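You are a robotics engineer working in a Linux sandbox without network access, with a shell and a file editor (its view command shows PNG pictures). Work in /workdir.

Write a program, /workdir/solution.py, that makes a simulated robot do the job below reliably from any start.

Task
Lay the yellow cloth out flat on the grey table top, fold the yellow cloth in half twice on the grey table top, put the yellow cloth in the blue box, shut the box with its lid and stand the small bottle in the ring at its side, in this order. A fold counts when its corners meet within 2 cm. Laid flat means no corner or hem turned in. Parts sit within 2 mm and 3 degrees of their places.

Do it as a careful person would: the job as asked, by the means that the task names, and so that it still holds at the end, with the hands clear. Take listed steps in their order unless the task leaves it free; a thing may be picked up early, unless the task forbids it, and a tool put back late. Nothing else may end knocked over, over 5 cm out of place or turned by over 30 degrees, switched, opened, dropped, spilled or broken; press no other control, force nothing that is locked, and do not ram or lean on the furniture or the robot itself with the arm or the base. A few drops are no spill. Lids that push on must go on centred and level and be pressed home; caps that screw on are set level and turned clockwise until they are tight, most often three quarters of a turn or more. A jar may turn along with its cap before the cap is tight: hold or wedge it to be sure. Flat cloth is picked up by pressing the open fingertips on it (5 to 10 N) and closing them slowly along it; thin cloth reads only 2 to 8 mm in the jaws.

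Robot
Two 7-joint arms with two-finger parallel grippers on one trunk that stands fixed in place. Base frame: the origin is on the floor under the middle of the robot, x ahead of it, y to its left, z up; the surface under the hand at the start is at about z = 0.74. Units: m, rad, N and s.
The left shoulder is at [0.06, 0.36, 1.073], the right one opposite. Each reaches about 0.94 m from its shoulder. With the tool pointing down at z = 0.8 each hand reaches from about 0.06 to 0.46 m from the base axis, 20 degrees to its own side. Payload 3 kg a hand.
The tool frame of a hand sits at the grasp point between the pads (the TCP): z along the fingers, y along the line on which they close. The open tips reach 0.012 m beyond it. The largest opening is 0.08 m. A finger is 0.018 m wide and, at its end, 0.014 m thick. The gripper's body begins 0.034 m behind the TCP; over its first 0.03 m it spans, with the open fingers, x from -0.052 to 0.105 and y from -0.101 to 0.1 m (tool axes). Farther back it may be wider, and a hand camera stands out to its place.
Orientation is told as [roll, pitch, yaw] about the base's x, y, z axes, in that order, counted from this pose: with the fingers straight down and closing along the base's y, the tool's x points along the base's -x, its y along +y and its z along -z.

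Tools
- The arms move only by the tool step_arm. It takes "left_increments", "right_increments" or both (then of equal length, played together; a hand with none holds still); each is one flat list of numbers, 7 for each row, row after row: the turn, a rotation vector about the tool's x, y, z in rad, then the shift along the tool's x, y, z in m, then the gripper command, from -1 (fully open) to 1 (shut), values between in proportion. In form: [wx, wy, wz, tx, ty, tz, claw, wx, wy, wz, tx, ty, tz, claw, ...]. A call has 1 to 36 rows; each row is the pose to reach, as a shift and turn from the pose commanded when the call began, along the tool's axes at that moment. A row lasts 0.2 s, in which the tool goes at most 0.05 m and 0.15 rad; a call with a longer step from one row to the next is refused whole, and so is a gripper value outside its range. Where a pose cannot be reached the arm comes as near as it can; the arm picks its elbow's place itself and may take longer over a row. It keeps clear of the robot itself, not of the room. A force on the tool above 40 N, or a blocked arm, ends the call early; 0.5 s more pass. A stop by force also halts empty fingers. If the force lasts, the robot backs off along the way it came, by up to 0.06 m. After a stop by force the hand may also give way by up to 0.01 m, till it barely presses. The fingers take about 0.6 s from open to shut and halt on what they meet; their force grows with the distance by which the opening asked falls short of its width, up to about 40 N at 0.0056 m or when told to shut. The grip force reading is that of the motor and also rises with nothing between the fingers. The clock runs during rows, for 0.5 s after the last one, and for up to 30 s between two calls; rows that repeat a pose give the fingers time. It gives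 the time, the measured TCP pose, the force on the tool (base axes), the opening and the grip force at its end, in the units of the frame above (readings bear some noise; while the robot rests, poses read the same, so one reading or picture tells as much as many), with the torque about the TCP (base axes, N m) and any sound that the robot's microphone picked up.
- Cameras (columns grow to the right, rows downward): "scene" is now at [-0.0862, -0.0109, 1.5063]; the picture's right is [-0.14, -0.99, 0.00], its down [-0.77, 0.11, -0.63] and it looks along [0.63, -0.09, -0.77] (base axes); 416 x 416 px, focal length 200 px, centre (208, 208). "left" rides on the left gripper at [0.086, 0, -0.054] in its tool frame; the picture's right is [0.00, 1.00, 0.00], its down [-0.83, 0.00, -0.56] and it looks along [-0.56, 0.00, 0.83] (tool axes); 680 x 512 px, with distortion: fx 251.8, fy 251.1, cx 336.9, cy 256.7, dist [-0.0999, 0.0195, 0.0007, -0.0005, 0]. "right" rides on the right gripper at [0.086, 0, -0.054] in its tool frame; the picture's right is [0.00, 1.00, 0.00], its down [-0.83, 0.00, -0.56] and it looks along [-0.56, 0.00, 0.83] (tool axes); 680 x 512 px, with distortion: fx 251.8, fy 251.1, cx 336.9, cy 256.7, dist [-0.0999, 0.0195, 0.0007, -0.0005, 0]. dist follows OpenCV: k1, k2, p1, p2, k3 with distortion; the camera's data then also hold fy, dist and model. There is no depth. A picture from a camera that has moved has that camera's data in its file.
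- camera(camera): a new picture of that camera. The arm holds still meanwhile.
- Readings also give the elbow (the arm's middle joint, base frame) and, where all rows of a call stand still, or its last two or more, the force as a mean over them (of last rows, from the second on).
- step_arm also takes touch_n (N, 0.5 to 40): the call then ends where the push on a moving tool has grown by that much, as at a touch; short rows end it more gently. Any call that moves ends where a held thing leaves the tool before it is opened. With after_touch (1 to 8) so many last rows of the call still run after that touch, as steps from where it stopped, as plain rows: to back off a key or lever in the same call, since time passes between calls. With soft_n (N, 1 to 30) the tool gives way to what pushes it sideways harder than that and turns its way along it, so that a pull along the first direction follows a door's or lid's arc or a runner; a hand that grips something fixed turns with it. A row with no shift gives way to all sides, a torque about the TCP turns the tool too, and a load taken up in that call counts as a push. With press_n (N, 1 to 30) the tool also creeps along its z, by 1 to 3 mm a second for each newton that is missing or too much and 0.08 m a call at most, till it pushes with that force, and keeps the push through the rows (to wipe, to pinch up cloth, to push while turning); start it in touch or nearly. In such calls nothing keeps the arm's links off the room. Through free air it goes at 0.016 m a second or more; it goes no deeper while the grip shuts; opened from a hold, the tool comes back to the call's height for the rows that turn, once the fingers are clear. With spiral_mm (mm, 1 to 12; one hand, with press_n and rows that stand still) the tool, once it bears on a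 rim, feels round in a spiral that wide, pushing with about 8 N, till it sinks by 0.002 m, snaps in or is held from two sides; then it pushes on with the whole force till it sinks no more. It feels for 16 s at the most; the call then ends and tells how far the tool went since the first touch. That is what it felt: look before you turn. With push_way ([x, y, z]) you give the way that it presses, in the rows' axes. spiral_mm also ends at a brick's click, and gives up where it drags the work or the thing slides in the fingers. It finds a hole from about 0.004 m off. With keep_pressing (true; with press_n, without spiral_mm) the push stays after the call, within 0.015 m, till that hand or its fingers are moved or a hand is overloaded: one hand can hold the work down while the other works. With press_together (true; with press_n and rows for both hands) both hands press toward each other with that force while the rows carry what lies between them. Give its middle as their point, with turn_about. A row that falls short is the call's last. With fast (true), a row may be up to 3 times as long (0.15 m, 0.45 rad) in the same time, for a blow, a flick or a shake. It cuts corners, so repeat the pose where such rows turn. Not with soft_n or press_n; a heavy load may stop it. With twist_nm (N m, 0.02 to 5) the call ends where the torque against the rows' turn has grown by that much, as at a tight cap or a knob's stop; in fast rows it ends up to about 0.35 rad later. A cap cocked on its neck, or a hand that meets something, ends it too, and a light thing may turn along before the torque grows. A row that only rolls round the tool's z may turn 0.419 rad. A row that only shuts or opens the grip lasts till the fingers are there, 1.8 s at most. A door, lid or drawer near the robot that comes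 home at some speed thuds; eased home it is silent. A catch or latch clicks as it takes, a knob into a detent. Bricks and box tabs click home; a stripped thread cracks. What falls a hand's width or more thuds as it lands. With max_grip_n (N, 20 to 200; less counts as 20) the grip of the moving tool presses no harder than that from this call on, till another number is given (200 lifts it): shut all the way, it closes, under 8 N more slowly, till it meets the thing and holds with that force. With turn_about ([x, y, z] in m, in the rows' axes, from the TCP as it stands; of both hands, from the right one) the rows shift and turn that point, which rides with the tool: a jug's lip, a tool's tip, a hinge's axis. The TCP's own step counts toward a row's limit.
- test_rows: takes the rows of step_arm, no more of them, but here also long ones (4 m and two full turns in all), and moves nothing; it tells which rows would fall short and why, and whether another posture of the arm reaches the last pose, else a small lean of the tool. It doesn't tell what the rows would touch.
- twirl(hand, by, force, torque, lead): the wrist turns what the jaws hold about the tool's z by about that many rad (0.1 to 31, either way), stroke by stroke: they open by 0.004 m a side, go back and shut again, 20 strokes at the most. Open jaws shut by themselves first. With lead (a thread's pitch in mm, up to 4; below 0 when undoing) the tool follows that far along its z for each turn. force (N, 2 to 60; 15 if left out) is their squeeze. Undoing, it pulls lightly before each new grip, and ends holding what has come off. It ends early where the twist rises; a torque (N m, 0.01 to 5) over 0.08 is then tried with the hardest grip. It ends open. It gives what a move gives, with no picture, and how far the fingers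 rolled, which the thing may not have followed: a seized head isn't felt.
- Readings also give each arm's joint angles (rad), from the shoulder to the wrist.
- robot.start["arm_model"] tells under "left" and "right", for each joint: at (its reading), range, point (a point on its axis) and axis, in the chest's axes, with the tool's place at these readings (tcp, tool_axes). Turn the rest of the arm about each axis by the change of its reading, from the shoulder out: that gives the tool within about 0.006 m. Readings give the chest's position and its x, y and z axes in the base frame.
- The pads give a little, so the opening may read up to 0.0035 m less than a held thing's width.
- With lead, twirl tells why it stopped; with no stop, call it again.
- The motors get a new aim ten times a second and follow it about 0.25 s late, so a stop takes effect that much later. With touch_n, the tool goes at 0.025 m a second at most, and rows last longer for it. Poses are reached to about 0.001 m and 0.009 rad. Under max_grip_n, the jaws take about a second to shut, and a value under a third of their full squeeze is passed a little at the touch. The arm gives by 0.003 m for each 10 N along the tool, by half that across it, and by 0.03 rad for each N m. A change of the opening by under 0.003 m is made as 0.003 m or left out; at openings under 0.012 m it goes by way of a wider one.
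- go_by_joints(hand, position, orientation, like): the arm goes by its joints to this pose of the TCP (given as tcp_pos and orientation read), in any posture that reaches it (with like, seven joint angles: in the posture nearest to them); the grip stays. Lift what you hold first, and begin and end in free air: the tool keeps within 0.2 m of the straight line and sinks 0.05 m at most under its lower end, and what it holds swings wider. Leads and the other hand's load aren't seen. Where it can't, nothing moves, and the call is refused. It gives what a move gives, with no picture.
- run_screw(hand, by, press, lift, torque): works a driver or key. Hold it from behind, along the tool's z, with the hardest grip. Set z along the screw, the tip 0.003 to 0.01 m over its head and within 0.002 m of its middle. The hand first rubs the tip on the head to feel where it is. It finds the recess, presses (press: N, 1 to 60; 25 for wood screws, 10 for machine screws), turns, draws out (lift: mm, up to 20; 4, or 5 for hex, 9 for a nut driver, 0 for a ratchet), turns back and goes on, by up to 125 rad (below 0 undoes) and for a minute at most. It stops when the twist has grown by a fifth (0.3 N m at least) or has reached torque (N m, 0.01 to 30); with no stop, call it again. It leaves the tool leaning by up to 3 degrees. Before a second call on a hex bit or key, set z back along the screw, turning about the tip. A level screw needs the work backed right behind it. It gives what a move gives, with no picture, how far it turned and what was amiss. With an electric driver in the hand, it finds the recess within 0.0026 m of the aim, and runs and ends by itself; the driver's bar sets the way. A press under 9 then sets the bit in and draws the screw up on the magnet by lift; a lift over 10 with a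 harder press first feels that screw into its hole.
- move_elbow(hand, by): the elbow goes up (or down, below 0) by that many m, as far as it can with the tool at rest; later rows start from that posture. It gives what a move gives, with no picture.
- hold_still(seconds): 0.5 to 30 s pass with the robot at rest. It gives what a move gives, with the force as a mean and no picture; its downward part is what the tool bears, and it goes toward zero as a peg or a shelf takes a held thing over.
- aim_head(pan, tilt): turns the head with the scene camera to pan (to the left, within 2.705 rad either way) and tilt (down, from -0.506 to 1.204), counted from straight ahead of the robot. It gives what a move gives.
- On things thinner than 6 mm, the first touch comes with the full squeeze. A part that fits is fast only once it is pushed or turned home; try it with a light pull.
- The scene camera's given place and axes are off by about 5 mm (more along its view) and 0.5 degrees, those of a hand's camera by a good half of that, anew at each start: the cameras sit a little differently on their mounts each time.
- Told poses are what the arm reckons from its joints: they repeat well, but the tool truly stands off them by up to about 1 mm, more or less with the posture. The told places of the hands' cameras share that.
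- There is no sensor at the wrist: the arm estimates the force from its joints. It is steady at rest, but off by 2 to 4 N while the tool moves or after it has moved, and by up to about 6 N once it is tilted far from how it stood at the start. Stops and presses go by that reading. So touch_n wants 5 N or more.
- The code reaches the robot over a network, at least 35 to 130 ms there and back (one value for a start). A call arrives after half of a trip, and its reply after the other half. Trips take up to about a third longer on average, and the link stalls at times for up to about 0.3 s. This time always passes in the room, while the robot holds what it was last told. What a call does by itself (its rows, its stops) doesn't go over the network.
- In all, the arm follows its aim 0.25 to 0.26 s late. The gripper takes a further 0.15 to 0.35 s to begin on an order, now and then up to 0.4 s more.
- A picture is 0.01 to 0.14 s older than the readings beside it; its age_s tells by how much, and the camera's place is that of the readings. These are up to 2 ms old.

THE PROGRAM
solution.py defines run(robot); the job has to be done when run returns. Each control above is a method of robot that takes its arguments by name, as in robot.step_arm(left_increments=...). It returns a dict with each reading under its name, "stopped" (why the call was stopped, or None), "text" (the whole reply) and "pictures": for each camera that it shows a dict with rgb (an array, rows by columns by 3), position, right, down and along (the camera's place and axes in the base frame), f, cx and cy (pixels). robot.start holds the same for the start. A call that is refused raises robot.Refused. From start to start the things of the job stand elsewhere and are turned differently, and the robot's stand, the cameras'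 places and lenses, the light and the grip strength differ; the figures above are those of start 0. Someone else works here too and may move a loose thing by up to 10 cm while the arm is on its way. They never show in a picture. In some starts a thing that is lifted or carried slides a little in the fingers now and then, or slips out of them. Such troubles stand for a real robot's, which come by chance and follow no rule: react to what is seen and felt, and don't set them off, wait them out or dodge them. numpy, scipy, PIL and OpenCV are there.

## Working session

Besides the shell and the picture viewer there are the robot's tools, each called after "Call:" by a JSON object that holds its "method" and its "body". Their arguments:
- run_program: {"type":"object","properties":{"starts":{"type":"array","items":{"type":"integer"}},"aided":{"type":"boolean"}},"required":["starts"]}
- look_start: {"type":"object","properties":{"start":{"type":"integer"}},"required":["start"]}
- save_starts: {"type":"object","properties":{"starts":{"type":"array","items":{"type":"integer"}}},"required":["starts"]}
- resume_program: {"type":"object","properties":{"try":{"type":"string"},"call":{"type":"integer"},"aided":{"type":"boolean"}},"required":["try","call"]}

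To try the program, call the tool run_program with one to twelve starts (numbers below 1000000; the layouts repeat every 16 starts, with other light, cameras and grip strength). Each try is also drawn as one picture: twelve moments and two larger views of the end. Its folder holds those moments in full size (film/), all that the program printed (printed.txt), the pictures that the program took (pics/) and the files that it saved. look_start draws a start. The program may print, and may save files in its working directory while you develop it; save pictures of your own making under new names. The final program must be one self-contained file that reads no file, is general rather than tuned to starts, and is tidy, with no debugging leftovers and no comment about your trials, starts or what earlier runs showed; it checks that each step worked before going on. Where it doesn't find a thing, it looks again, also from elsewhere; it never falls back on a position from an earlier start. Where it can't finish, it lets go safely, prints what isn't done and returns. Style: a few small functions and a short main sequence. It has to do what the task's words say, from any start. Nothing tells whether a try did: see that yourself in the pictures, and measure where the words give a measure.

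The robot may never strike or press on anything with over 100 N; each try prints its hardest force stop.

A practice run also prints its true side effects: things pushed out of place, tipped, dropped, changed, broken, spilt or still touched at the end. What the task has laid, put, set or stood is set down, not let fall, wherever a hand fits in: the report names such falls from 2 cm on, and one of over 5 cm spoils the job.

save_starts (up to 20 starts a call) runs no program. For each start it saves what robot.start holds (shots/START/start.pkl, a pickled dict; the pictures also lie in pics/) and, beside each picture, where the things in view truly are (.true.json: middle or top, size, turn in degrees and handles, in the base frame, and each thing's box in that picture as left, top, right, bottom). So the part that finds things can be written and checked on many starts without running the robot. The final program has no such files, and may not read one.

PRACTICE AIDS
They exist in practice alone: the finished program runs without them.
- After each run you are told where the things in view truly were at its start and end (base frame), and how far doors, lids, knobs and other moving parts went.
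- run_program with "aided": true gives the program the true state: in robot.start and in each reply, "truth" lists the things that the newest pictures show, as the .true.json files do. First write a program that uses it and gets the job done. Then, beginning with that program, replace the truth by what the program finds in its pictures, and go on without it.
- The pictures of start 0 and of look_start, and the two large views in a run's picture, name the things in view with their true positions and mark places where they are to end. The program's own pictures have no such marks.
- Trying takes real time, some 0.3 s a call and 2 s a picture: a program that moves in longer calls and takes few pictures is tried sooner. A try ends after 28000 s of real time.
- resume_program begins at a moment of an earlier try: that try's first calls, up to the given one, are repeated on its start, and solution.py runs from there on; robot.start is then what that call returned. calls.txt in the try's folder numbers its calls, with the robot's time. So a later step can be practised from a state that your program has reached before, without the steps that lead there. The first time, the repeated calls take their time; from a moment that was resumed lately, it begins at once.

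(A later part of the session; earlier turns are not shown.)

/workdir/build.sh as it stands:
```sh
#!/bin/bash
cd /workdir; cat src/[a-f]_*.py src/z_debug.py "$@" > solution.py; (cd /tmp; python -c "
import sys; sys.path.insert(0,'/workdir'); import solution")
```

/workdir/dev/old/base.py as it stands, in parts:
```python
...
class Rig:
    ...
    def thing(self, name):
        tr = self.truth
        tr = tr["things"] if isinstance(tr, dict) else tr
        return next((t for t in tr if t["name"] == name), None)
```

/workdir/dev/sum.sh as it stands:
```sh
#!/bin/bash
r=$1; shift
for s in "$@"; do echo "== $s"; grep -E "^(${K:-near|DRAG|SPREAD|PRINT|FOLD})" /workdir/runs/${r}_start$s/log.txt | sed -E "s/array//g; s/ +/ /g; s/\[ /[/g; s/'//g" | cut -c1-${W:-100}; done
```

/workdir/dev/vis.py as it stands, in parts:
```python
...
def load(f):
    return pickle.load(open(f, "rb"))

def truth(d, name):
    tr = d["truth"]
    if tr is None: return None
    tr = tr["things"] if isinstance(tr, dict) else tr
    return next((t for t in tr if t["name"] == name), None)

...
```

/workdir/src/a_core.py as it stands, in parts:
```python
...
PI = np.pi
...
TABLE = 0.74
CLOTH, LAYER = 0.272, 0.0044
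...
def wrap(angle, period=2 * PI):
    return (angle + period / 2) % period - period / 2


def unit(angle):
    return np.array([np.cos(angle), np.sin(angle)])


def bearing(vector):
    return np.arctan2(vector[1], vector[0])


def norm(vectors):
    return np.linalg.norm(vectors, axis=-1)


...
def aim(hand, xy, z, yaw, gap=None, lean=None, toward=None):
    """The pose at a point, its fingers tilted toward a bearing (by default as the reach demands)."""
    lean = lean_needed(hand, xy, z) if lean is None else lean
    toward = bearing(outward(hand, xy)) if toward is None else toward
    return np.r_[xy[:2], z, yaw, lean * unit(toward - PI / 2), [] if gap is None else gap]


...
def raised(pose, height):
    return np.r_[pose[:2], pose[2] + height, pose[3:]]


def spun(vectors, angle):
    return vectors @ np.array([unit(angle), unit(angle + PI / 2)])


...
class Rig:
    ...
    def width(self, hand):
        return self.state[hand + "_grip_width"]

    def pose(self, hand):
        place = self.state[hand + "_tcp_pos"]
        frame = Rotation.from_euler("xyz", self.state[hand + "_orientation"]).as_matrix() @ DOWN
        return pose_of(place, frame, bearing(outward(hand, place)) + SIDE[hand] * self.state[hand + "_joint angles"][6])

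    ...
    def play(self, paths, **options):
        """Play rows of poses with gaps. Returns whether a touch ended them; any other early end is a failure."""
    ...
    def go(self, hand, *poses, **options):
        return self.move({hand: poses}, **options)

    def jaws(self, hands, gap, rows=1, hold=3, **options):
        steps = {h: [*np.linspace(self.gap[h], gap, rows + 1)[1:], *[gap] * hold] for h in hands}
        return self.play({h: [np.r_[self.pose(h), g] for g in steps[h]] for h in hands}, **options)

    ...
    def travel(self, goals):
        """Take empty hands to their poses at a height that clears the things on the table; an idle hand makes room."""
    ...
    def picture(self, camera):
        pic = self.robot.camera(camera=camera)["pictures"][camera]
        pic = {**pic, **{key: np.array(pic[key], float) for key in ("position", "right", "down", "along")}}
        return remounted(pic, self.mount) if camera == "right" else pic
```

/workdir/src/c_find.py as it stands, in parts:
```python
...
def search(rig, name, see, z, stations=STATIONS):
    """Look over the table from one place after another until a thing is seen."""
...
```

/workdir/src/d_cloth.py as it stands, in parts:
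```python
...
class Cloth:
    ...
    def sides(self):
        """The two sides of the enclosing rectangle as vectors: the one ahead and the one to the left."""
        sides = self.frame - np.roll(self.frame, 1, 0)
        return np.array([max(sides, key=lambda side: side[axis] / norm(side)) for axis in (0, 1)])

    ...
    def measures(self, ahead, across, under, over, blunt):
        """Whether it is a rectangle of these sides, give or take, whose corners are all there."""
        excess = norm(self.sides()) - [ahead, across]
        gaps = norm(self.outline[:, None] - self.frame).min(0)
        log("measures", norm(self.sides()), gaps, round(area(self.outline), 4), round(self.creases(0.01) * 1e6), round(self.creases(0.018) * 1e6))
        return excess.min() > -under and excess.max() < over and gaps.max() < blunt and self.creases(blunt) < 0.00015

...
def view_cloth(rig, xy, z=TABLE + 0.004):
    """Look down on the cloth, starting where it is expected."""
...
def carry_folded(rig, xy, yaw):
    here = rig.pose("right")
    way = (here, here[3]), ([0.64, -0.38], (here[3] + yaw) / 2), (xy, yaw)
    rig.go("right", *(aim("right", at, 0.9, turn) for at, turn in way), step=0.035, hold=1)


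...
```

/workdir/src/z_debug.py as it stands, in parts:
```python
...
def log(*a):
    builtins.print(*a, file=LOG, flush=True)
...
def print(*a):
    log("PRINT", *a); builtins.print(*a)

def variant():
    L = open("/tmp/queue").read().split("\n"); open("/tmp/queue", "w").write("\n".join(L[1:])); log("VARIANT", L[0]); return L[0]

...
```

```bash
cd /workdir; K="ROUND|PRINT box|SPREAD" W=130 dev/sum.sh 080 0 1 3 7
```

```text
== 0
ROUND 0 26 open 0.39 sides [94 135 142 148]
ROUND 0 72 open 0.57 sides [58 121 172 200]
SPREAD 1 False 0.257 0.301
ROUND 0 106 open 0.69 sides [180 203 226 273]
SPREAD 1 True 0.244 0.247
ROUND 0 149 open 1.0 sides [272 273 275 275]
ROUND 1 178 STRIP 4 9
ROUND 1 204 STRIP 1 16
ROUND 1 224 STRIP 1 18
ROUND 0 270 open 0.76 sides [190 199 225 268]
SPREAD 1 False 0.255 0.298
ROUND 0 310 open 0.59 sides [104 171 199 230]
SPREAD 1 True 0.239 0.243
ROUND 0 352 open 1.0 sides [270 276 277 278]
ROUND 1 383 STRIP 14 16
ROUND 2 410 PACK 68 [-19 -14 50] [-15 -64 40] [-7 4 8] [7 -4 3]
ROUND 0 452 open 0.45 sides [44 80 229 240]
SPREAD 2 True 0.219 0.225
ROUND 0 491 open 0.81 sides [160 172 274 277]
SPREAD 1 True 0.245 0.248
ROUND 0 529 open 1.0 sides [276 278 278 279]
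ROUND 1 565 STRIP 6 9
ROUND 1 587 STRIP 6 9
ROUND 2 608 PACK 20 [9 -15 22] [10 -3 17] [-2 2 11] [2 -2 6]
ROUND 2 661 PACK 35 [22 1 26] [28 12 12] [-4 -1 7] [4 1 7]
== 1
ROUND 0 25 open 0.39 sides [94 135 142 148]
PRINT box_cloth: what was held left the fingers
ROUND 0 63 STRIP 28 33
ROUND 0 94 open 0.4 sides [86 90 95 114]
PRINT box_cloth: the pinch caught no cloth
ROUND 0 116 open 0.4 sides [87 94 96 109]
ROUND 0 157 open 0.49 sides [56 147 183 197]
SPREAD 1 False 0.249 0.294
ROUND 0 198 open 0.64 sides [87 193 264 275]
SPREAD 1 True 0.242 0.246
ROUND 0 240 open 1.0 sides [276 277 278 278]
ROUND 1 268 STRIP 15 18
ROUND 2 291 PACK 19 [5 -12 22] [4 0 13] [-5 4 9] [5 -4 4]
ROUND 2 347 PACK 26 [10 4 22] [6 16 9] [0 10 7] [0 -10 7]
ROUND 0 382 PACK 22 [10 3 19] [5 15 5] [1 7 3] [-1 -7 3]
ROUND 0 421 open 0.49 sides [25 97 219 235]
SPREAD 1 True 0.241 0.247
ROUND 0 453 open 0.72 sides [113 115 264 277]
SPREAD 1 True 0.242 0.244
ROUND 0 492 open 1.0 sides [277 277 277 278]
ROUND 1 522 STRIP 16 27
ROUND 2 544 PACK 33 [-17 2 16] [8 -22 5] [1 -8 5] [-1 8 5]
ROUND 2 593 PACK 27 [-16 9 19] [0 -1 9] [0 -13 8] [0 13 8]
== 3
ROUND 0 28 open 0.39 sides [94 135 142 148]
ROUND 0 73 open 0.55 sides [123 124 129 166]
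SPREAD 1 False 0.228 0.27
ROUND 0 112 open 0.77 sides [183 195 202 276]
ROUND 0 153 open 0.63 sides [44 131 175 206]
SPREAD 1 True 0.255 0.292
ROUND 0 194 open 0.67 sides [102 161 200 226]
SPREAD 1 True 0.245 0.248
ROUND 0 233 open 1.0 sides [276 277 278 279]
ROUND 1 262 STRIP 18 24
ROUND 2 286 PACK 29 [6 -8 27] [20 -8 14] [-6 8 10] [6 -8 3]
ROUND 2 336 PACK 52 [6 -8 23] [-10 -42 7] [18 -10 7] [-18 10 7]
== 7
ROUND 0 29 open 0.46 sides [113 113 141 160]
ROUND 0 66 open 0.63 sides [109 146 154 177]
PRINT box_cloth: what was held left the fingers
ROUND 0 92 open 0.66 sides [105 149 162 178]
ROUND 0 138 open 0.73 sides [164 165 209 216]
SPREAD 2 True 0.211 0.219
ROUND 0 172 open 0.8 sides [149 192 276 277]
SPREAD 1 True 0.244 0.246
ROUND 0 209 open 1.0 sides [277 277 277 279]
ROUND 1 241 STRIP 1 7
ROUND 2 263 PACK 17 [12 0 22] [8 16 10] [0 0 8] [0 0 3]
ROUND 2 313 PACK 42 [14 7 29] [0 5 11] [4 21 9] [-4 -21 6]
```

View /workdir/runs/080_start3/film.png

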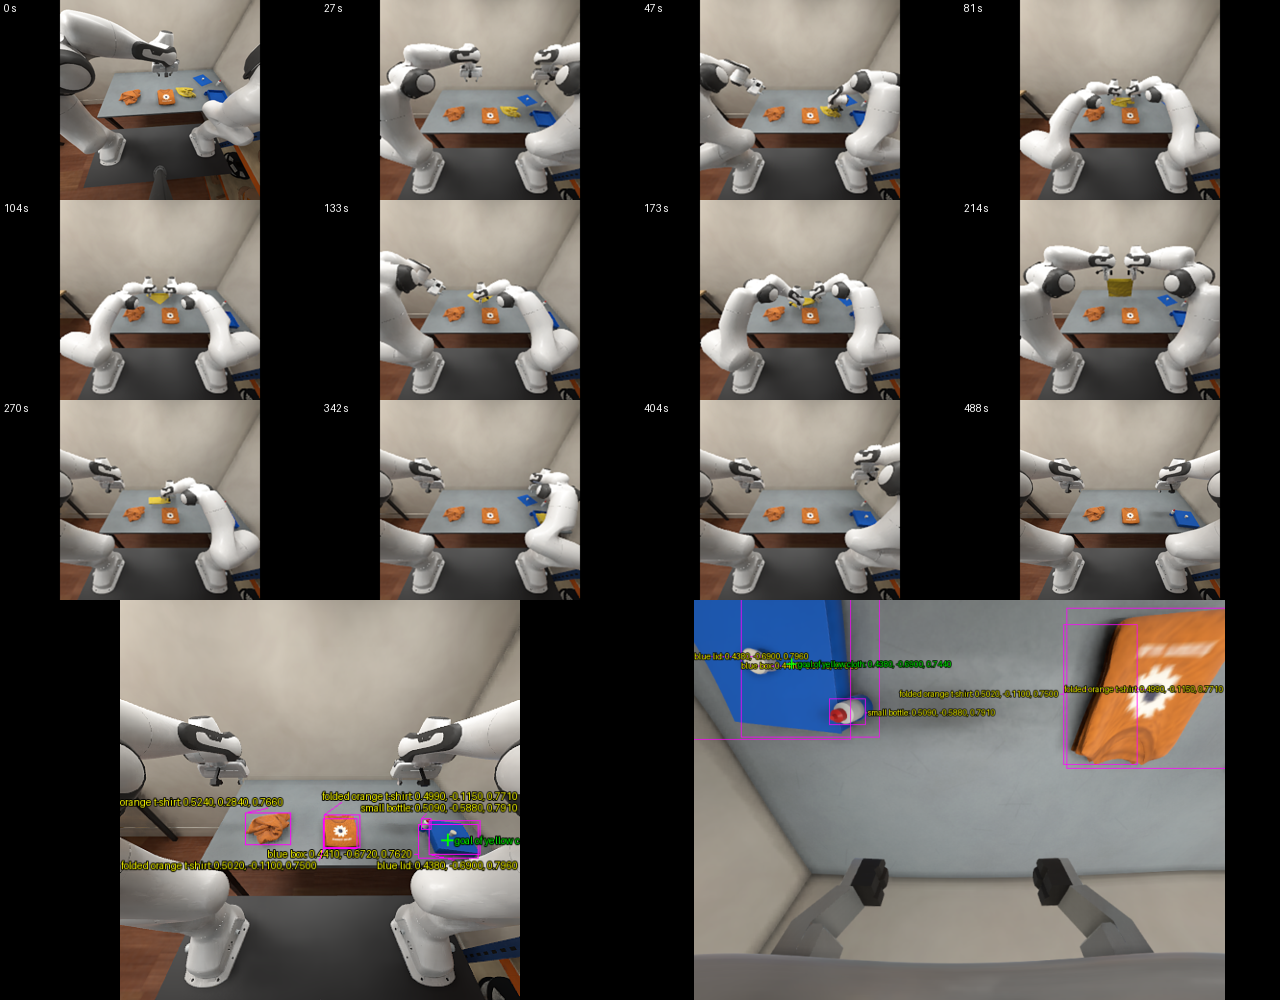

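```bash
cd /workdir && cat dev/packs.py; for s in 0 1 3 7; do echo == $s; grep -E "^ROUND 2|^measures|shot.*(view_cloth|into_box)" runs/080_start$s/log.txt | grep -B1 -A1 "ROUND 2" | cut -c1-90 | grep -v "^--"; done
```

```text
from vis import *
import sys
# packs.py cols files... : magnified top views of the cloth with true corners
ims=[]
for f in sys.argv[2:]:
    d=load(f); t=truth(d,'yellow cloth'); c=t['centre']; res=0.0007
    box=(c[0]-.11,c[0]+.11,c[1]-.11,c[1]+.11); im=ortho(d['pic'],0.755,*box,res).copy()
    im=cv2.convertScaleAbs(im,alpha=min(2.0,130/np.median(im)))
    for k,q in enumerate(t['own_corners']):
        e=d['pic']['position']; q=np.array(q); q=e+(q-e)*(0.755-e[2])/(q[2]-e[2])
        p=(int((box[3]-q[1])/res),int((box[1]-q[0])/res)); cv2.circle(im,p,2,(255,0,0),1); cv2.putText(im,str(k),(p[0]+3,p[1]),0,.35,(255,0,0))
    cv2.putText(im,'/'.join(f.split('/')[-2:])[:16],(2,12),0,.42,(0,255,0)); ims.append(im)
sheet(ims,int(sys.argv[1]))
== 0
  shot 27 right box_cloth-view_cloth [[0.75, 0.02, 0.79], [0.754, -0.03, 0.78], [0.776, 0.
ROUND 2 410 PACK 68 [-19 -14  50] [-15 -64  40] [-7  4  8] [ 7 -4  3]
measures [0.1476 0.1311] [0.0132 0.0152 0.0053 0.013 ] 0.0171 1848 951
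  shot 38 right box_cloth-view_cloth [[0.781, 0.01, 0.762], [0.774, 0.023, 0.746], [0.77, 
ROUND 2 608 PACK 20 [  9 -15  22] [10 -3 17] [-2  2 11] [ 2 -2  6]
measures [0.151 0.141] [0.0106 0.0067 0.0078 0.0028] 0.0201 762 21
  shot 44 right box_cloth-view_cloth [[0.46, -0.647, 0.766], [0.434, -0.649, 0.747], [0.44
ROUND 2 661 PACK 35 [22  1 26] [28 12 12] [-4 -1  7] [4 1 7]
measures [0.1489 0.1409] [0.0105 0.0104 0.0156 0.0051] 0.019 319 0
== 1
  shot 23 right box_cloth-view_cloth [[0.785, 0.016, 0.762], [0.784, 0.029, 0.753], [0.775
ROUND 2 291 PACK 19 [  5 -12  22] [ 4  0 13] [-5  4  9] [ 5 -4  4]
measures [0.1451 0.1402] [0.0074 0.0046 0.0099 0.0027] 0.0194 884 1
  shot 29 right box_cloth-view_cloth [[0.456, -0.621, 0.762], [0.452, -0.608, 0.749], [0.4
ROUND 2 347 PACK 26 [10  4 22] [ 6 16  9] [ 0 10  7] [  0 -10   7]
measures [0.149  0.1312] [0.004  0.0087 0.0157 0.0064] 0.0179 442 200
  shot 41 right box_cloth-view_cloth [[0.784, 0.035, 0.745], [0.777, 0.049, 0.745], [0.775
ROUND 2 544 PACK 33 [-17   2  16] [  8 -22   5] [ 1 -8  5] [-1  8  5]
measures [0.1447 0.1451] [0.0116 0.0085 0.0029 0.0144] 0.0193 142 0
  shot 47 right box_cloth-view_cloth [[0.45, -0.63, 0.748], [0.45, -0.618, 0.749], [0.449,
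ROUND 2 593 PACK 27 [-16   9  19] [ 0 -1  9] [  0 -13   8] [ 0 13  8]
measures [0.145  0.1307] [0.0068 0.0133 0.0168 0.0023] 0.0172 334 0
== 3
  shot 21 right box_cloth-view_cloth [[0.822, 0.027, 0.743], [0.823, 0.026, 0.767], [0.836
ROUND 2 286 PACK 29 [ 6 -8 27] [20 -8 14] [-6  8 10] [ 6 -8  3]
measures [0.1521 0.145 ] [0.013  0.0065 0.0131 0.0095] 0.0202 776 111
  shot 27 right box_cloth-view_cloth [[0.493, -0.676, 0.747], [0.509, -0.642, 0.763], [0.5
ROUND 2 336 PACK 52 [ 6 -8 23] [-10 -42   7] [ 18 -10   7] [-18  10   7]
measures [0.1512 0.1344] [0.0062 0.0104 0.0197 0.0107] 0.0183 561 70
== 7
  shot 20 right box_cloth-view_cloth [[0.794, 0.021, 0.748], [0.795, 0.02, 0.743], [0.807,
ROUND 2 263 PACK 17 [12  0 22] [ 8 16 10] [0 0 8] [0 0 3]
measures [0.1581 0.15  ] [0.0132 0.0046 0.0138 0.0207] 0.0217 1308 383
  shot 26 right box_cloth-view_cloth [[0.423, -0.638, 0.751], [0.419, -0.664, 0.746], [0.4
ROUND 2 313 PACK 42 [14  7 29] [ 0  5 11] [ 4 21  9] [ -4 -21   6]
measures [0.1589 0.1384] [0.0158 0.0121 0.0134 0.0179] 0.0198 1064 51
```

```bash
cd /workdir/dev && R=../runs/080_start; python packs.py 5 ${R}0/s038* ${R}1/s023* ${R}1/s041* ${R}3/s021* ${R}7/s020* ${R}0/s044* ${R}1/s029* ${R}1/s047* ${R}3/s027* ${R}7/s026*
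```

```text
(no output)
```

View /tmp/m.png

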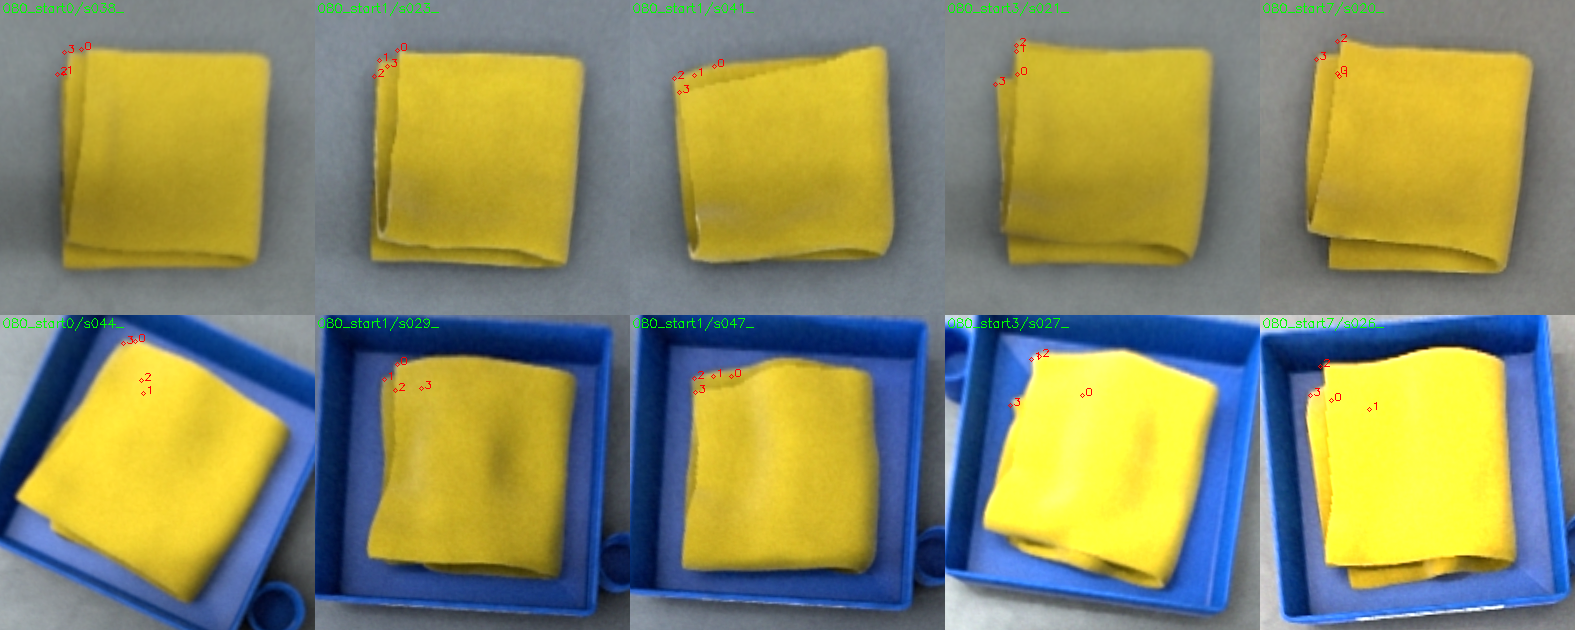

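```bash
cd /workdir/dev && cat side.py show.py; ls ../runs/076*/; grep -E "^ERR|VARIANT" ../runs/07[6-9]*/log.txt | cut -c8-170
```

```text
from vis import *
import sys
# side.py run... : crops of the side shots, then the top view
ims=[];n=0
for r in sys.argv[1:]:
    r=glob.glob(f'../runs/{r}_start*')[0]; row=[]
    for f in sorted(glob.glob(r+'/s*side.pkl')):
        im=load(f)['pic']['rgb'][170:470,150:522];im=cv2.resize(im,(300,241),interpolation=cv2.INTER_AREA); row.append(im)
    for f in sorted(glob.glob(r+'/s*view_cloth.pkl'))[-1:]:
        d=load(f); t=truth(d,'yellow cloth'); c=t['centre']; res=0.0012
        box=(c[0]-.15,c[0]+.15,c[1]-.18,c[1]+.18); im=ortho(d['pic'],0.748,*box,res).copy()
        for k,q in enumerate(t['own_corners']):
            p=(int((box[3]-q[1])/res),int((box[1]-q[0])/res)); cv2.circle(im,p,2,(255,0,0),1); cv2.putText(im,str(k),(p[0]+3,p[1]),0,.3,(255,0,0))
        row.append(im); print(r,t['own_corners'],[l for l in open(r+'/log.txt') if l.startswith('VARIANT')])
    row=[cv2.convertScaleAbs(i,alpha=min(2.0,110/np.median(i))) for i in row]
    cv2.putText(row[0],r[8:],(2,12),0,.42,(0,255,0)); ims.append(row); n=max(n,len(row))
sheet([i for row in ims for i in row+[np.zeros((9,9,3),np.uint8)]*(n-len(row))],n)
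from vis import *
import sys
# show.py cols width files...
cols,w=int(sys.argv[1]),int(sys.argv[2]); ims=[]
for f in sys.argv[3:]:
    d=load(f); im=d['pic']['rgb']; im=cv2.resize(im,(w,int(w*im.shape[0]/im.shape[1])),interpolation=cv2.INTER_AREA)
    im=cv2.convertScaleAbs(im,alpha=min(2.0,110/np.median(im)))
    cv2.putText(im,'/'.join(f.split('/')[-2:])[:-4],(2,12),0,.42,(0,255,0)); ims.append(im)
sheet(ims,cols)
calls.txt
film
film.png
log.txt
pics
printed.txt
s001_right_run-view_cloth.pkl
s002_right_side.pkl
s003_right_side.pkl
s004_right_run-view_cloth.pkl
solution.py
/076_start7/log.txt:ERR pack [ 6 12 11] [ 6 -4 21] [0 0 3] [0 0 8] max 16.0
/076_start7/log.txt:VARIANT [dict()]
/076_start7/log.txt:ERR lifted [ 8 14 97] [  8  16 119] [-2 -4 86] [  2   4 101] max 22.0
/076_start7/log.txt:ERR down [ 8 15  4] [ 8  8 19] [-2  0  3] [2 0 7] max 18.0
/076_start7/log.txt:ERR after [ 7 14  7] [ 8  0 19] [-2  2  3] [ 2 -2  7] max 16.0
/077_start7/log.txt:ERR pack [ 6 12 11] [ 6 -4 21] [0 0 3] [0 0 8] max 16.0
/077_start7/log.txt:VARIANT [dict(turn=1.57, y=-0.035)]
/077_start7/log.txt:ERR lifted [11 14 73] [14  1 85] [-7 -2 55] [ 7  2 73] max 24.0
/077_start7/log.txt:ERR down [28  6  3] [26 -8 14] [-22   6   8] [22 -6  3] max 51.0
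/077_start7/log.txt:ERR after [28 18  3] [28  4 14] [-24  -6   2] [24  6  3] max 57.0
/078_start7/log.txt:ERR pack [ 6 12 11] [ 6 -4 21] [0 0 3] [0 0 8] max 16.0
/078_start7/log.txt:VARIANT [dict(x=-0.04)]
/078_start7/log.txt:ERR lifted [ 8 10 71] [22 -2 82] [-6 -2 53] [ 6  2 73] max 28.0
/078_start7/log.txt:ERR down [12  6 10] [ 22 -10  17] [-6  4  3] [ 6 -4  8] max 31.0
/078_start7/log.txt:ERR after [15  4 10] [ 19 -14  19] [-6  6  3] [ 6 -6  8] max 31.0
/079_start7/log.txt:ERR pack [ 6 12 11] [ 6 -4 21] [0 0 3] [0 0 8] max 16.0
/079_start7/log.txt:VARIANT [dict(turn=-0.785, x=-0.02, y=-0.02)]
/079_start7/log.txt:ERR lifted [-8 10 27] [12  6 40] [20  9  3] [-20  -9  37] max 43.0
/079_start7/log.txt:ERR down [-11   9   4] [14  9  6] [23 13  2] [-23 -13   4] max 53.0
/079_start7/log.txt:ERR after [ 9 25 10] [35 30  3] [23 14  3] [-23 -14   7] max 73.0
```

```bash
cd /workdir/dev && R=../runs/080_start; python show.py 4 400 ../runs/076*/s00[23]* ${R}0/s043* ${R}1/s028* ${R}1/s046* ${R}3/s026* ${R}7/s025*; for s in 0 3 7; do grep -E "shot.*into_box|set_folded|smooth_out|hover" ${R}$s/log.txt | tail -7 | sed -E 's/ +/ /g' | cut -c1-150; done
```

```text
 shot 43 right box_cloth-into_box [[0.443, -0.639, 0.881], [0.425, -0.665, 0.831], [0.429, -0.648, 0.844], [0.445, -0.641, 0.861]] 0.13
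hover [0.0004 0.0008 0. 0.0014 0. 0. ] 0.5153225806451612
t=645.5 set_folded R [ 0.371 -0.662 0.83 -0.447 0.036 0.037] F=[0.6, 0.3, -1.5] w=0.0169 gf=36 E=[ 0.15 -0.47 1.37] q=[-1. 0.2 0.2 2.6 -0.1 0.4 -0.2] 
t=648.2 set_folded R [ 0.371 -0.664 0.778 -0.442 0.032 0.04 ] F=[-0.7, -0.1, 5.6] w=0.0169 gf=35 E=[ 0.18 -0.51 1.34] q=[-1. 0.4 0.2 2.5 -0.2 0.3 -0.2
t=650.2 smooth_out R [ 0.371 -0.664 0.778 -0.442 0.032 0.04 ] F=[-0.8, 0.1, 5.5] w=0.0169 gf=35 E=[ 0.18 -0.51 1.34] q=[-1. 0.4 0.2 2.5 -0.2 0.3 -0.2]
t=657.9 smooth_out R [ 0.37 -0.663 0.773 -0.436 0.036 0.045] F=[0.5, 0.5, 4.3] w=0.0796 gf=0 E=[ 0.18 -0.51 1.34] q=[-1. 0.4 0.2 2.5 -0.2 0.3 -0.2] 
t=659.0 smooth_out R [ 0.37 -0.662 0.831 -0.436 0.035 0.046] F=[1.0, 0.3, -2.7] w=0.08 gf=0 E=[ 0.15 -0.47 1.37] q=[-1. 0.2 0.2 2.6 -0.1 0.4 -0.3] 
 shot 26 right box_cloth-into_box [[0.498, -0.693, 0.839], [0.503, -0.659, 0.878], [0.516, -0.669, 0.865], [0.488, -0.674, 0.837]] 0.14
hover [0.0004 0.0004 0. 0.001 0. 0. ] 0.6556451612903226
t=324.5 set_folded R [ 0.437 -0.69 0.83 -0.143 -0.002 0.005] F=[-0.7, -0.2, 0.9] w=0.0181 gf=22 E=[ 0.2 -0.46 1.35] q=[-0.5 0.3 -0.2 2.4 0.1 0.4 -0.7]
t=327.5 set_folded R [ 0.438 -0.69 0.777 -0.143 -0.003 0.003] F=[-1.1, 0.6, 4.4] w=0.018 gf=22 E=[ 0.24 -0.48 1.32] q=[-0.6 0.5 -0.1 2.4 0.2 0.3 -0.7]
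t=329.5 smooth_out R [ 0.438 -0.69 0.777 -0.143 -0.003 0.003] F=[-1.2, 0.7, 4.5] w=0.018 gf=22 E=[ 0.24 -0.48 1.32] q=[-0.6 0.5 -0.1 2.4 0.2 0.3 -0.7]
t=332.6 smooth_out R [ 0.438 -0.69 0.772 -0.141 -0.004 -0.001] F=[-0.1, -1.1, 3.3] w=0.0791 gf=0 E=[ 0.24 -0.48 1.32] q=[-0.6 0.5 -0.1 2.4 0.2 0.3 -0.
t=333.6 smooth_out R [ 0.437 -0.69 0.83 -0.141 -0.004 0.001] F=[0.4, 0.4, -0.2] w=0.0796 gf=0 E=[ 0.2 -0.46 1.35] q=[-0.5 0.3 -0.2 2.4 0.1 0.4 -0.7] 
 shot 25 right box_cloth-into_box [[0.424, -0.665, 0.863], [0.422, -0.67, 0.847], [0.429, -0.647, 0.88], [0.428, -0.653, 0.853]] 0.15
hover [0.0001 0.0003 0. 0.0019 0. 0. ] 0.5879032258064516
t=299.3 set_folded R [ 0.367 -0.703 0.83 0.091 0.002 -0.004] F=[-0.9, 1.5, -0.1] w=0.0198 gf=23 E=[ 0.16 -0.47 1.36] q=[-0.8 0.2 -0. 2.5 0. 0.4 -1. ] 
t=302.3 set_folded R [ 0.368 -0.704 0.777 0.087 0. -0.003] F=[-0.5, 1.9, 5.9] w=0.0196 gf=22 E=[ 0.19 -0.5 1.33] q=[-0.8 0.4 -0. 2.5 0. 0.3 -0.9] 
t=304.3 smooth_out R [ 0.368 -0.704 0.777 0.087 0.002 -0.002] F=[-0.6, 0.0, 4.4] w=0.0196 gf=23 E=[ 0.19 -0.51 1.33] q=[-0.8 0.4 -0. 2.5 0. 0.3 -0.9] 
t=308.7 smooth_out R [ 0.367 -0.703 0.773 0.086 -0.004 -0.002] F=[-0.8, 0.6, 3.0] w=0.0797 gf=0 E=[ 0.19 -0.51 1.33] q=[-0.8 0.4 -0. 2.5 0. 0.2 -0.9] 
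t=309.9 smooth_out R [ 0.367 -0.702 0.832 0.086 -0.002 -0.002] F=[-1.4, 1.4, -1.5] w=0.0799 gf=0 E=[ 0.16 -0.47 1.36] q=[-0.8 0.2 -0. 2.5 0. 0.4 -0.9]
```

View /tmp/m.png

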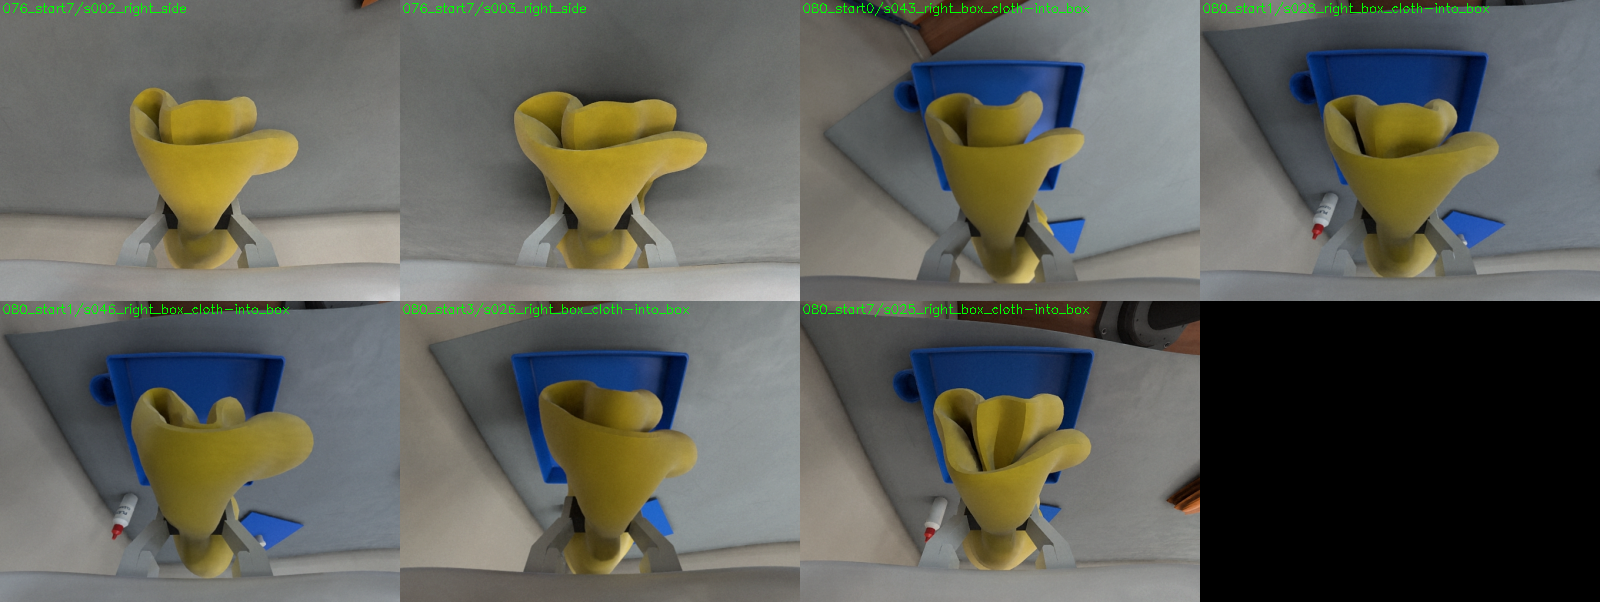

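```bash
cd /workdir/dev && cat vis.py | head -40; cat > f1.py <<'E'
from vis import *
import sys,re
# f1.py rundirs : first-fold errors
ims=[]
for r in sys.argv[1:]:
    L=open(r+'/log.txt').read().split('\n')
    for i,l in enumerate(L):
        if l.startswith('FOLD') and "'left'" in l:
            n=lambda l:int(l.split()[1])
            before=[n(x) for x in L[:i] if x.startswith('  shot') and 'view_cloth' in x][-1]
            mid=[n(x) for x in L[:i] if x.startswith('  shot')][-1]
            after=[n(x) for x in L[i:] if x.startswith('  shot') and 'view_cloth' in x]
            if not after: continue
            f=lambda k:glob.glob(f'{r}/s{k:03d}*')[0]
            c0,cm,c1=[np.array(truth(load(f(k)),'yellow cloth')['own_corners'])*1000 for k in (before,mid,after[0])]
            d=c0[:,:2]-c0[:,:2].mean(0); o=[int(np.argmax(d@w)) for w in ([-1,-1],[1,-1],[1,1],[-1,1])]
            c0,cm,c1=c0[o],cm[o],c1[o]
            v=np.array([float(x) for x in re.findall(r'-?\d+\.\d*',l)]).reshape(4,2)*1000
            w=[x for x in L[:i] if ' pinch ' in x][-1]
            I=lambda a:str(np.round(a).astype(int)).replace('  ',' ').replace('[ ','[')
            print(r[-11:],after[0],'T-B R',I((c1[0]-c1[1])),'L',I((c1[3]-c1[2])),'| start err R',I(v[1]-c0[0,:2]),'L',I(v[0]-c0[3,:2]),'goal err R',I(v[3]-cm[1,:2]),'L',I(v[2]-cm[2,:2]),'B moved',I(c1[1,:2]-cm[1,:2]),I(c1[2,:2]-cm[2,:2]),re.findall(r'w=([0-9.]+)',w))
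            ims.append(f(after[0]))
open('/tmp/files','w').write(' '.join(ims))
E
python f1.py ../runs/080_start{0,1,3,7}; sed -i 's/box=(c\[0\]-.11,c\[0\]+.11,c\[1\]-.11,c\[1\]+.11)/W=float(os.environ.get("W",.11)); box=(c[0]-.11,c[0]+.11,c[1]-W,c[1]+W)/; s/^import sys/import sys,os/; s/res=0.0007/res=float(os.environ.get("RES",.0007))/' packs.py; W=.17 RES=.00085 python packs.py 4 $(cat /tmp/files)
```

```text
import numpy as np, cv2, pickle, glob, json

def project(pic, pts):
    d = np.asarray(pts, float) - pic["position"]
    z = d @ pic["along"]
    zz = np.maximum(z, 1e-3)
    x, y = d @ pic["right"] / zz, d @ pic["down"] / zz
    r2 = x * x + y * y
    if "dist" in pic:
        k1, k2, p1, p2, k3 = pic["dist"]
        s = 1 + r2 * (k1 + r2 * (k2 + r2 * k3))
        x, y = x * s + 2 * p1 * x * y + p2 * (r2 + 2 * x * x), y * s + p1 * (r2 + 2 * y * y) + 2 * p2 * x * y
    uv = np.stack([pic["f"] * x + pic["cx"], pic.get("fy", pic["f"]) * y + pic["cy"]], -1)
    uv[(z < 0.005) | (r2 > 4.5)] = -1e4
    return uv

def ortho(pic, z, x0, x1, y0, y1, res=0.001, img=None):
    xs = np.arange(x1, x0, -res); ys = np.arange(y1, y0, -res)
    X, Y = np.meshgrid(xs, ys, indexing="ij")
    uv = project(pic, np.stack([X, Y, np.full_like(X, z)], -1)).astype(np.float32)
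    return cv2.remap(pic["rgb"] if img is None else img, uv[..., 0], uv[..., 1], cv2.INTER_LINEAR)

def load(f):
    return pickle.load(open(f, "rb"))

def truth(d, name):
    tr = d["truth"]
    if tr is None: return None
    tr = tr["things"] if isinstance(tr, dict) else tr
    return next((t for t in tr if t["name"] == name), None)

def sheet(ims, cols, out="/tmp/m.png"):
    h = max(i.shape[0] for i in ims); w = max(i.shape[1] for i in ims)
    rows = (len(ims) + cols - 1) // cols
    W = np.zeros((rows * h, cols * w, 3), np.uint8)
    for k, i in enumerate(ims):
        if i.ndim == 2: i = np.dstack([i] * 3)
        W[k // cols * h:k // cols * h + i.shape[0], k % cols * w:k % cols * w + i.shape[1]] = i
    cv2.imwrite(out, W[..., ::-1])

/080_start0 15 T-B R [6 7 8] L [-1 4 5] | start err R [2 0] L [4 -2] goal err R [-2 6] L [-3 2] B moved [-1 0] [1 0] ['0.0039', '0.0039']
/080_start0 25 T-B R [6 13 7] L [-14  8  5] | start err R [1 -1] L [2 -3] goal err R [2 7] L [-6 4] B moved [0 0] [0 0] ['0.0042', '0.0042']
/080_start0 35 T-B R [4 9 9] L [-5 4 9] | start err R [1 0] L [1 -2] goal err R [0 7] L [-4 2] B moved [0 0] [0 0] ['0.0045', '0.0046']
/080_start1 21 T-B R [2 15 12] L [-15 10 10] | start err R [3 0] L [0 -3] goal err R [-2 9] L [3 7] B moved [0 0] [0 0] ['0.004', '0.004']
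/080_start1 39 T-B R [19 20 3] L [-8 14 6] | start err R [1 1] L [0 -3] goal err R [0 10] L [3 7] B moved [0 0] [0 0] ['0.0037', '0.004']
/080_start3 19 T-B R [14 20 0] L [-11 15  6] | start err R [3 0] L [3 -2] goal err R [1 9] L [-3 9] B moved [-1 0] [0 0] ['0.0041', '0.0042']
/080_start7 18 T-B R [-5 6 17] L [-1 1 12] | start err R [1 -1] L [3 -1] goal err R [-1 5] L [-1 4] B moved [0 0] [1 -1] ['0.0043', '0.0041']
```

View /tmp/m.png

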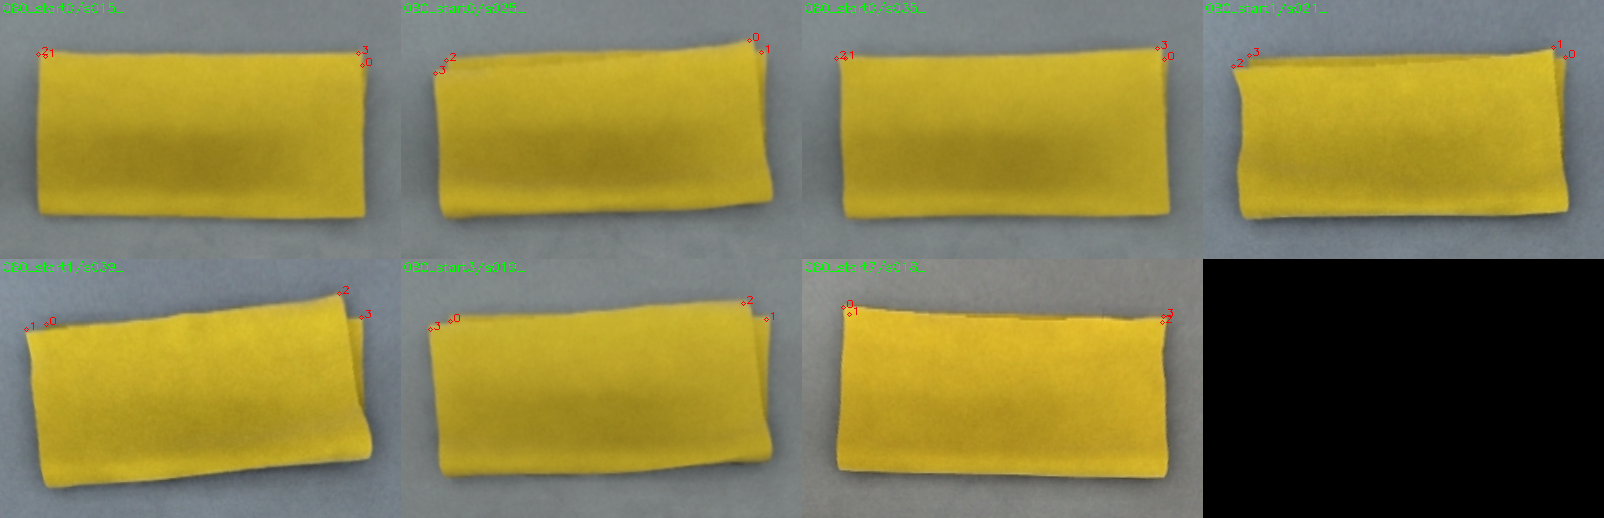

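```bash
cd /workdir/dev && cat >> f1.py <<'E'
E
python - <<'E'
s=open('f1.py').read()
s=s.replace("            ims.append(f(after[0]))","""            a=(c0[1]+c0[2]-c0[0]-c0[3])[:2]; a/=np.linalg.norm(a); F=np.array([a,[-a[1],a[0]]])
            print('     turn %.1f'%np.degrees(np.arctan2(a[1],a[0])),'B slide R',I(F@(cm[1]-c0[1])[:2]),'L',I(F@(cm[2]-c0[2])[:2]),'hand move R',I(F@(v[3]-v[1])),'L',I(F@(v[2]-v[0])),'T mid R',I(cm[0]-c0[0]),'L',I(cm[3]-c0[3]))
            ims.append(f(after[0]))""")
open('f1.py','w').write(s)
E
python f1.py ../runs/080_start{0,1,3,7} | cut -c1-150 | sed -E 's/\| start.*//'
```

```text
/080_start0 15 T-B R [6 7 8] L [-1 4 5] 
     turn -1.7 B slide R [-108  -2] L [-107  1] hand move R [160  3] L [159  4] T mid R [39 -3 80] L [45 -1 82]
/080_start0 25 T-B R [6 13 7] L [-14  8  5] 
     turn 1.8 B slide R [-111  -2] L [-105  -4] hand move R [166  6] L [157  4] T mid R [39 1 84] L [39 1 80]
/080_start0 35 T-B R [4 9 9] L [-5 4 9] 
     turn -0.1 B slide R [-110  0] L [-112  -1] hand move R [165  6] L [161  3] T mid R [38 -1 78] L [41 0 80]
/080_start1 21 T-B R [2 15 12] L [-15 10 10] 
     turn -0.6 B slide R [-110  -2] L [-109  -3] hand move R [162  6] L [170  7] T mid R [40 1 81] L [46 -4 93]
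/080_start1 39 T-B R [19 20 3] L [-8 14 6] 
     turn 0.5 B slide R [-109  3] L [-113  1] hand move R [167 13] L [167 11] T mid R [39 2 83] L [36 1 84]
/080_start3 19 T-B R [14 20 0] L [-11 15  6] 
     turn 0.1 B slide R [-109  1] L [-111  0] hand move R [165 10] L [160 12] T mid R [39 0 81] L [44 1 82]
/080_start7 18 T-B R [-5 6 17] L [-1 1 12] 
     turn -0.4 B slide R [-112  -4] L [-106  -5] hand move R [163  3] L [167  0] T mid R [37 6 85] L [41 -2 83]
```

```bash
cd /workdir && sed -n 1,6p runs/080_start7/calls.txt | cut -c1-150; cat > dev/moments.py <<'E'
import sys,re
# moments.py rundir : call numbers of the views that begin each round
r=sys.argv[1]; C=[l for l in open(r+'/calls.txt')]
cams=[l for l in C if re.search(r'\bcamera\b',l)]
L=open(r+'/log.txt').read().split('\n'); n=0
for l in L:
    if l.startswith('  shot'): n=int(l.split()[1])
    if l.startswith('ROUND') and (' 1.0 ' in l or 'ROUND 0' not in l): print(r[-10:],'call',cams[n-1].split()[0],l[:40])
E
for s in 0 1 3 7; do python dev/moments.py runs/080_start$s; done
```

```text
1 1.3 s aim_head
2 5.3 s step_arm
3 6.7 s go_by_joints
4 9.6 s step_arm
5 9.7 s camera
6 12.8 s go_by_joints
080_start0 call 66 ROUND 0 149 open 1.0 sides [272 273 275 
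080_start0 call 80 ROUND 1 178 STRIP 4 9
080_start0 call 91 ROUND 1 204 STRIP 1 16
080_start0 call 102 ROUND 1 224 STRIP 1 18
080_start0 call 151 ROUND 0 352 open 1.0 sides [270 276 277 
080_start0 call 165 ROUND 1 383 STRIP 14 16
080_start0 call 178 ROUND 2 410 PACK 68 [-19 -14  50] [-15 -
080_start0 call 227 ROUND 0 529 open 1.0 sides [276 278 278 
080_start0 call 241 ROUND 1 565 STRIP 6 9
080_start0 call 252 ROUND 1 587 STRIP 6 9
080_start0 call 265 ROUND 2 608 PACK 20 [  9 -15  22] [10 -3
080_start0 call 289 ROUND 2 661 PACK 35 [22  1 26] [28 12 12
080_start1 call 109 ROUND 0 240 open 1.0 sides [276 277 278 
080_start1 call 123 ROUND 1 268 STRIP 15 18
080_start1 call 136 ROUND 2 291 PACK 19 [  5 -12  22] [ 4  0
080_start1 call 161 ROUND 2 347 PACK 26 [10  4 22] [ 6 16  9
080_start1 call 228 ROUND 0 492 open 1.0 sides [277 277 277 
080_start1 call 242 ROUND 1 522 STRIP 16 27
080_start1 call 255 ROUND 2 544 PACK 33 [-17   2  16] [  8 -
080_start1 call 280 ROUND 2 593 PACK 27 [-16   9  19] [ 0 -1
080_start3 call 96 ROUND 0 233 open 1.0 sides [276 277 278 
080_start3 call 110 ROUND 1 262 STRIP 18 24
080_start3 call 123 ROUND 2 286 PACK 29 [ 6 -8 27] [20 -8 14
080_start3 call 148 ROUND 2 336 PACK 52 [ 6 -8 23] [-10 -42 
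080_start7 call 93 ROUND 0 209 open 1.0 sides [277 277 277 
080_start7 call 107 ROUND 1 241 STRIP 1 7
080_start7 call 120 ROUND 2 263 PACK 17 [12  0 22] [ 8 16 10
080_start7 call 144 ROUND 2 313 PACK 42 [14  7 29] [ 0  5 11
```

```bash
cd /workdir && cat > dev/e30.py <<'E'
def err(g, tag, yaw):
    c = np.array(g.thing("yellow cloth")["own_corners"]) * 1000
    if tag == "pack": g.order = np.argsort(-c[:, 2])
    c = c[g.order]; d = c - [*c[2:, :2].mean(0), 740]; d[:, :2] = spun(d[:, :2], -yaw)
    log("ERR", tag, *d.round().astype(int), "max", norm(c[:, None, :2] - c[:, :2]).max().round())

def glide(rig, hands, gap, shift, rows=6, hold=2, **options):
    end = {h: np.r_[rig.pose(h) + np.r_[shift, 0, 0, 0, 0], gap] for h in hands}
    rig.play({h: [*np.linspace(np.r_[rig.pose(h), rig.gap[h]], end[h], rows + 1)[1:], *[end[h]] * hold] for h in hands}, **options)

def carry(rig, cloth, box, x=0.0, y=0.0, gap=0.08, force=9, close=0.0, drag=(0, 0), opening=0.0, press=5, ext=0.0, touch=8, zd=0.777):
    ahead, left = cloth.sides() / norm(cloth.sides())[:, None]; h = "right"; y0 = bearing(ahead)
    p = aim(h, cloth.centre + x * ahead + y * left, TABLE + 0.025, y0)
    rig.travel({h: np.r_[p[:2], 0.82, p[3:6], gap]})
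    rig.go(h, np.r_[p[:2], 0.769, p[3:6]], step=0.004, touch_n=10)
    rig.jaws([h], gap, hold=6, press_n=force)
    if close: glide(rig, [h], 0.02, close * left, rows=8, hold=0, press_n=force, max_grip_n=40)
    rig.jaws([h], 0, rows=3, hold=1, press_n=force, max_grip_n=40)
    rig.go(h, raised(rig.pose(h), 0.015), step=0.015); log("ERR width", rig.width(h))
    yaw = wrap(box[3], PI / 2); seat = box[:2] + spun(np.array([x, y + opening]), yaw); drag = spun(np.array(drag), yaw)
    carry_folded(rig, seat + drag, yaw)
    rig.picture(h, "side"); err(rig, "lifted", yaw)
    rig.go(h, aim(h, seat + drag, 0.822, yaw))
    if drag.any(): rig.go(h, aim(h, seat, zd + 0.006, yaw), step=0.006)
    rig.go(h, aim(h, seat, 0.772, yaw), step=0.004, touch_n=touch)
    rig.picture(h, "side"); err(rig, "down", yaw)
    if press:
        rig.jaws([h], 0, hold=3, press_n=press)
        glide(rig, [h], gap, -(opening + ext) * unit(yaw + PI / 2), rows=8, press_n=press)
    else:
        glide(rig, [h], gap, -(opening + ext) * unit(yaw + PI / 2), rows=8)
    rig.go(h, raised(rig.pose(h), 0.06), step=0.03)
    return yaw

def run(robot):
    g = Rig(robot); V = eval(variant())
    c = view_cloth(g, np.array([0.72, -0.02]), 0.758); err(g, "pack", 0)
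    b = g.thing("cloth box"); box = np.r_[b["top"][:2] if "top" in b else b["centre"][:2], 0, np.radians(b.get("turn_deg", b.get("turn", 0)))]
    log("BOX", b)
    yaw = carry(g, c, box, **V)
    c = view_cloth(g, box[:2], 0.758); c.measures(CLOTH, CLOTH, 0, 0, 0); err(g, "after", yaw)
E
cd dev; python -c "
from vis import *
d=load(glob.glob('../runs/080_start7/s020*')[0]); print(truth(d,'cloth box')); print([t['name'] for t in d['truth']])"
```

```text
None
['yellow cloth', 'grey table top', 'blue box', 'blue lid', 'small bottle', 'orange t-shirt', 'folded orange t-shirt', 'folded orange t-shirt']
```

```bash
cd /workdir && python - <<'E'
p='dev/e30.py'; s=open(p).read()
a=s.index('    b = g.thing("cloth box")'); b=s.index('    yaw = carry(')
s=s[:a]+'''    b = g.thing("blue box")["centre"]
    box = min([np.array(v) for v in ([0.375, -0.664, 0, -2.007], [0.382, -0.667, 0, -1.641], [0.438, -0.69, 0, 1.431], [0.365, -0.699, 0, -1.484])], key=lambda v: norm(v[:2] + 0.0185 * unit(v[3]) - b[:2]))
    log("BOX", box, b)
'''+s[b:]
open(p,'w').write(s)
E
./build.sh dev/e30.py; cat > /tmp/queue <<'E'
dict(opening=0.03, drag=(0.01,0.02))
dict(opening=0.03, drag=(0.01,0.02), close=0.03)
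dict(opening=0.03, drag=(0.01,0.02), force=15)
dict(opening=0.02, drag=(0.0,0.015), x=0.02, y=0.015)
E
```

```text
(no output)
```

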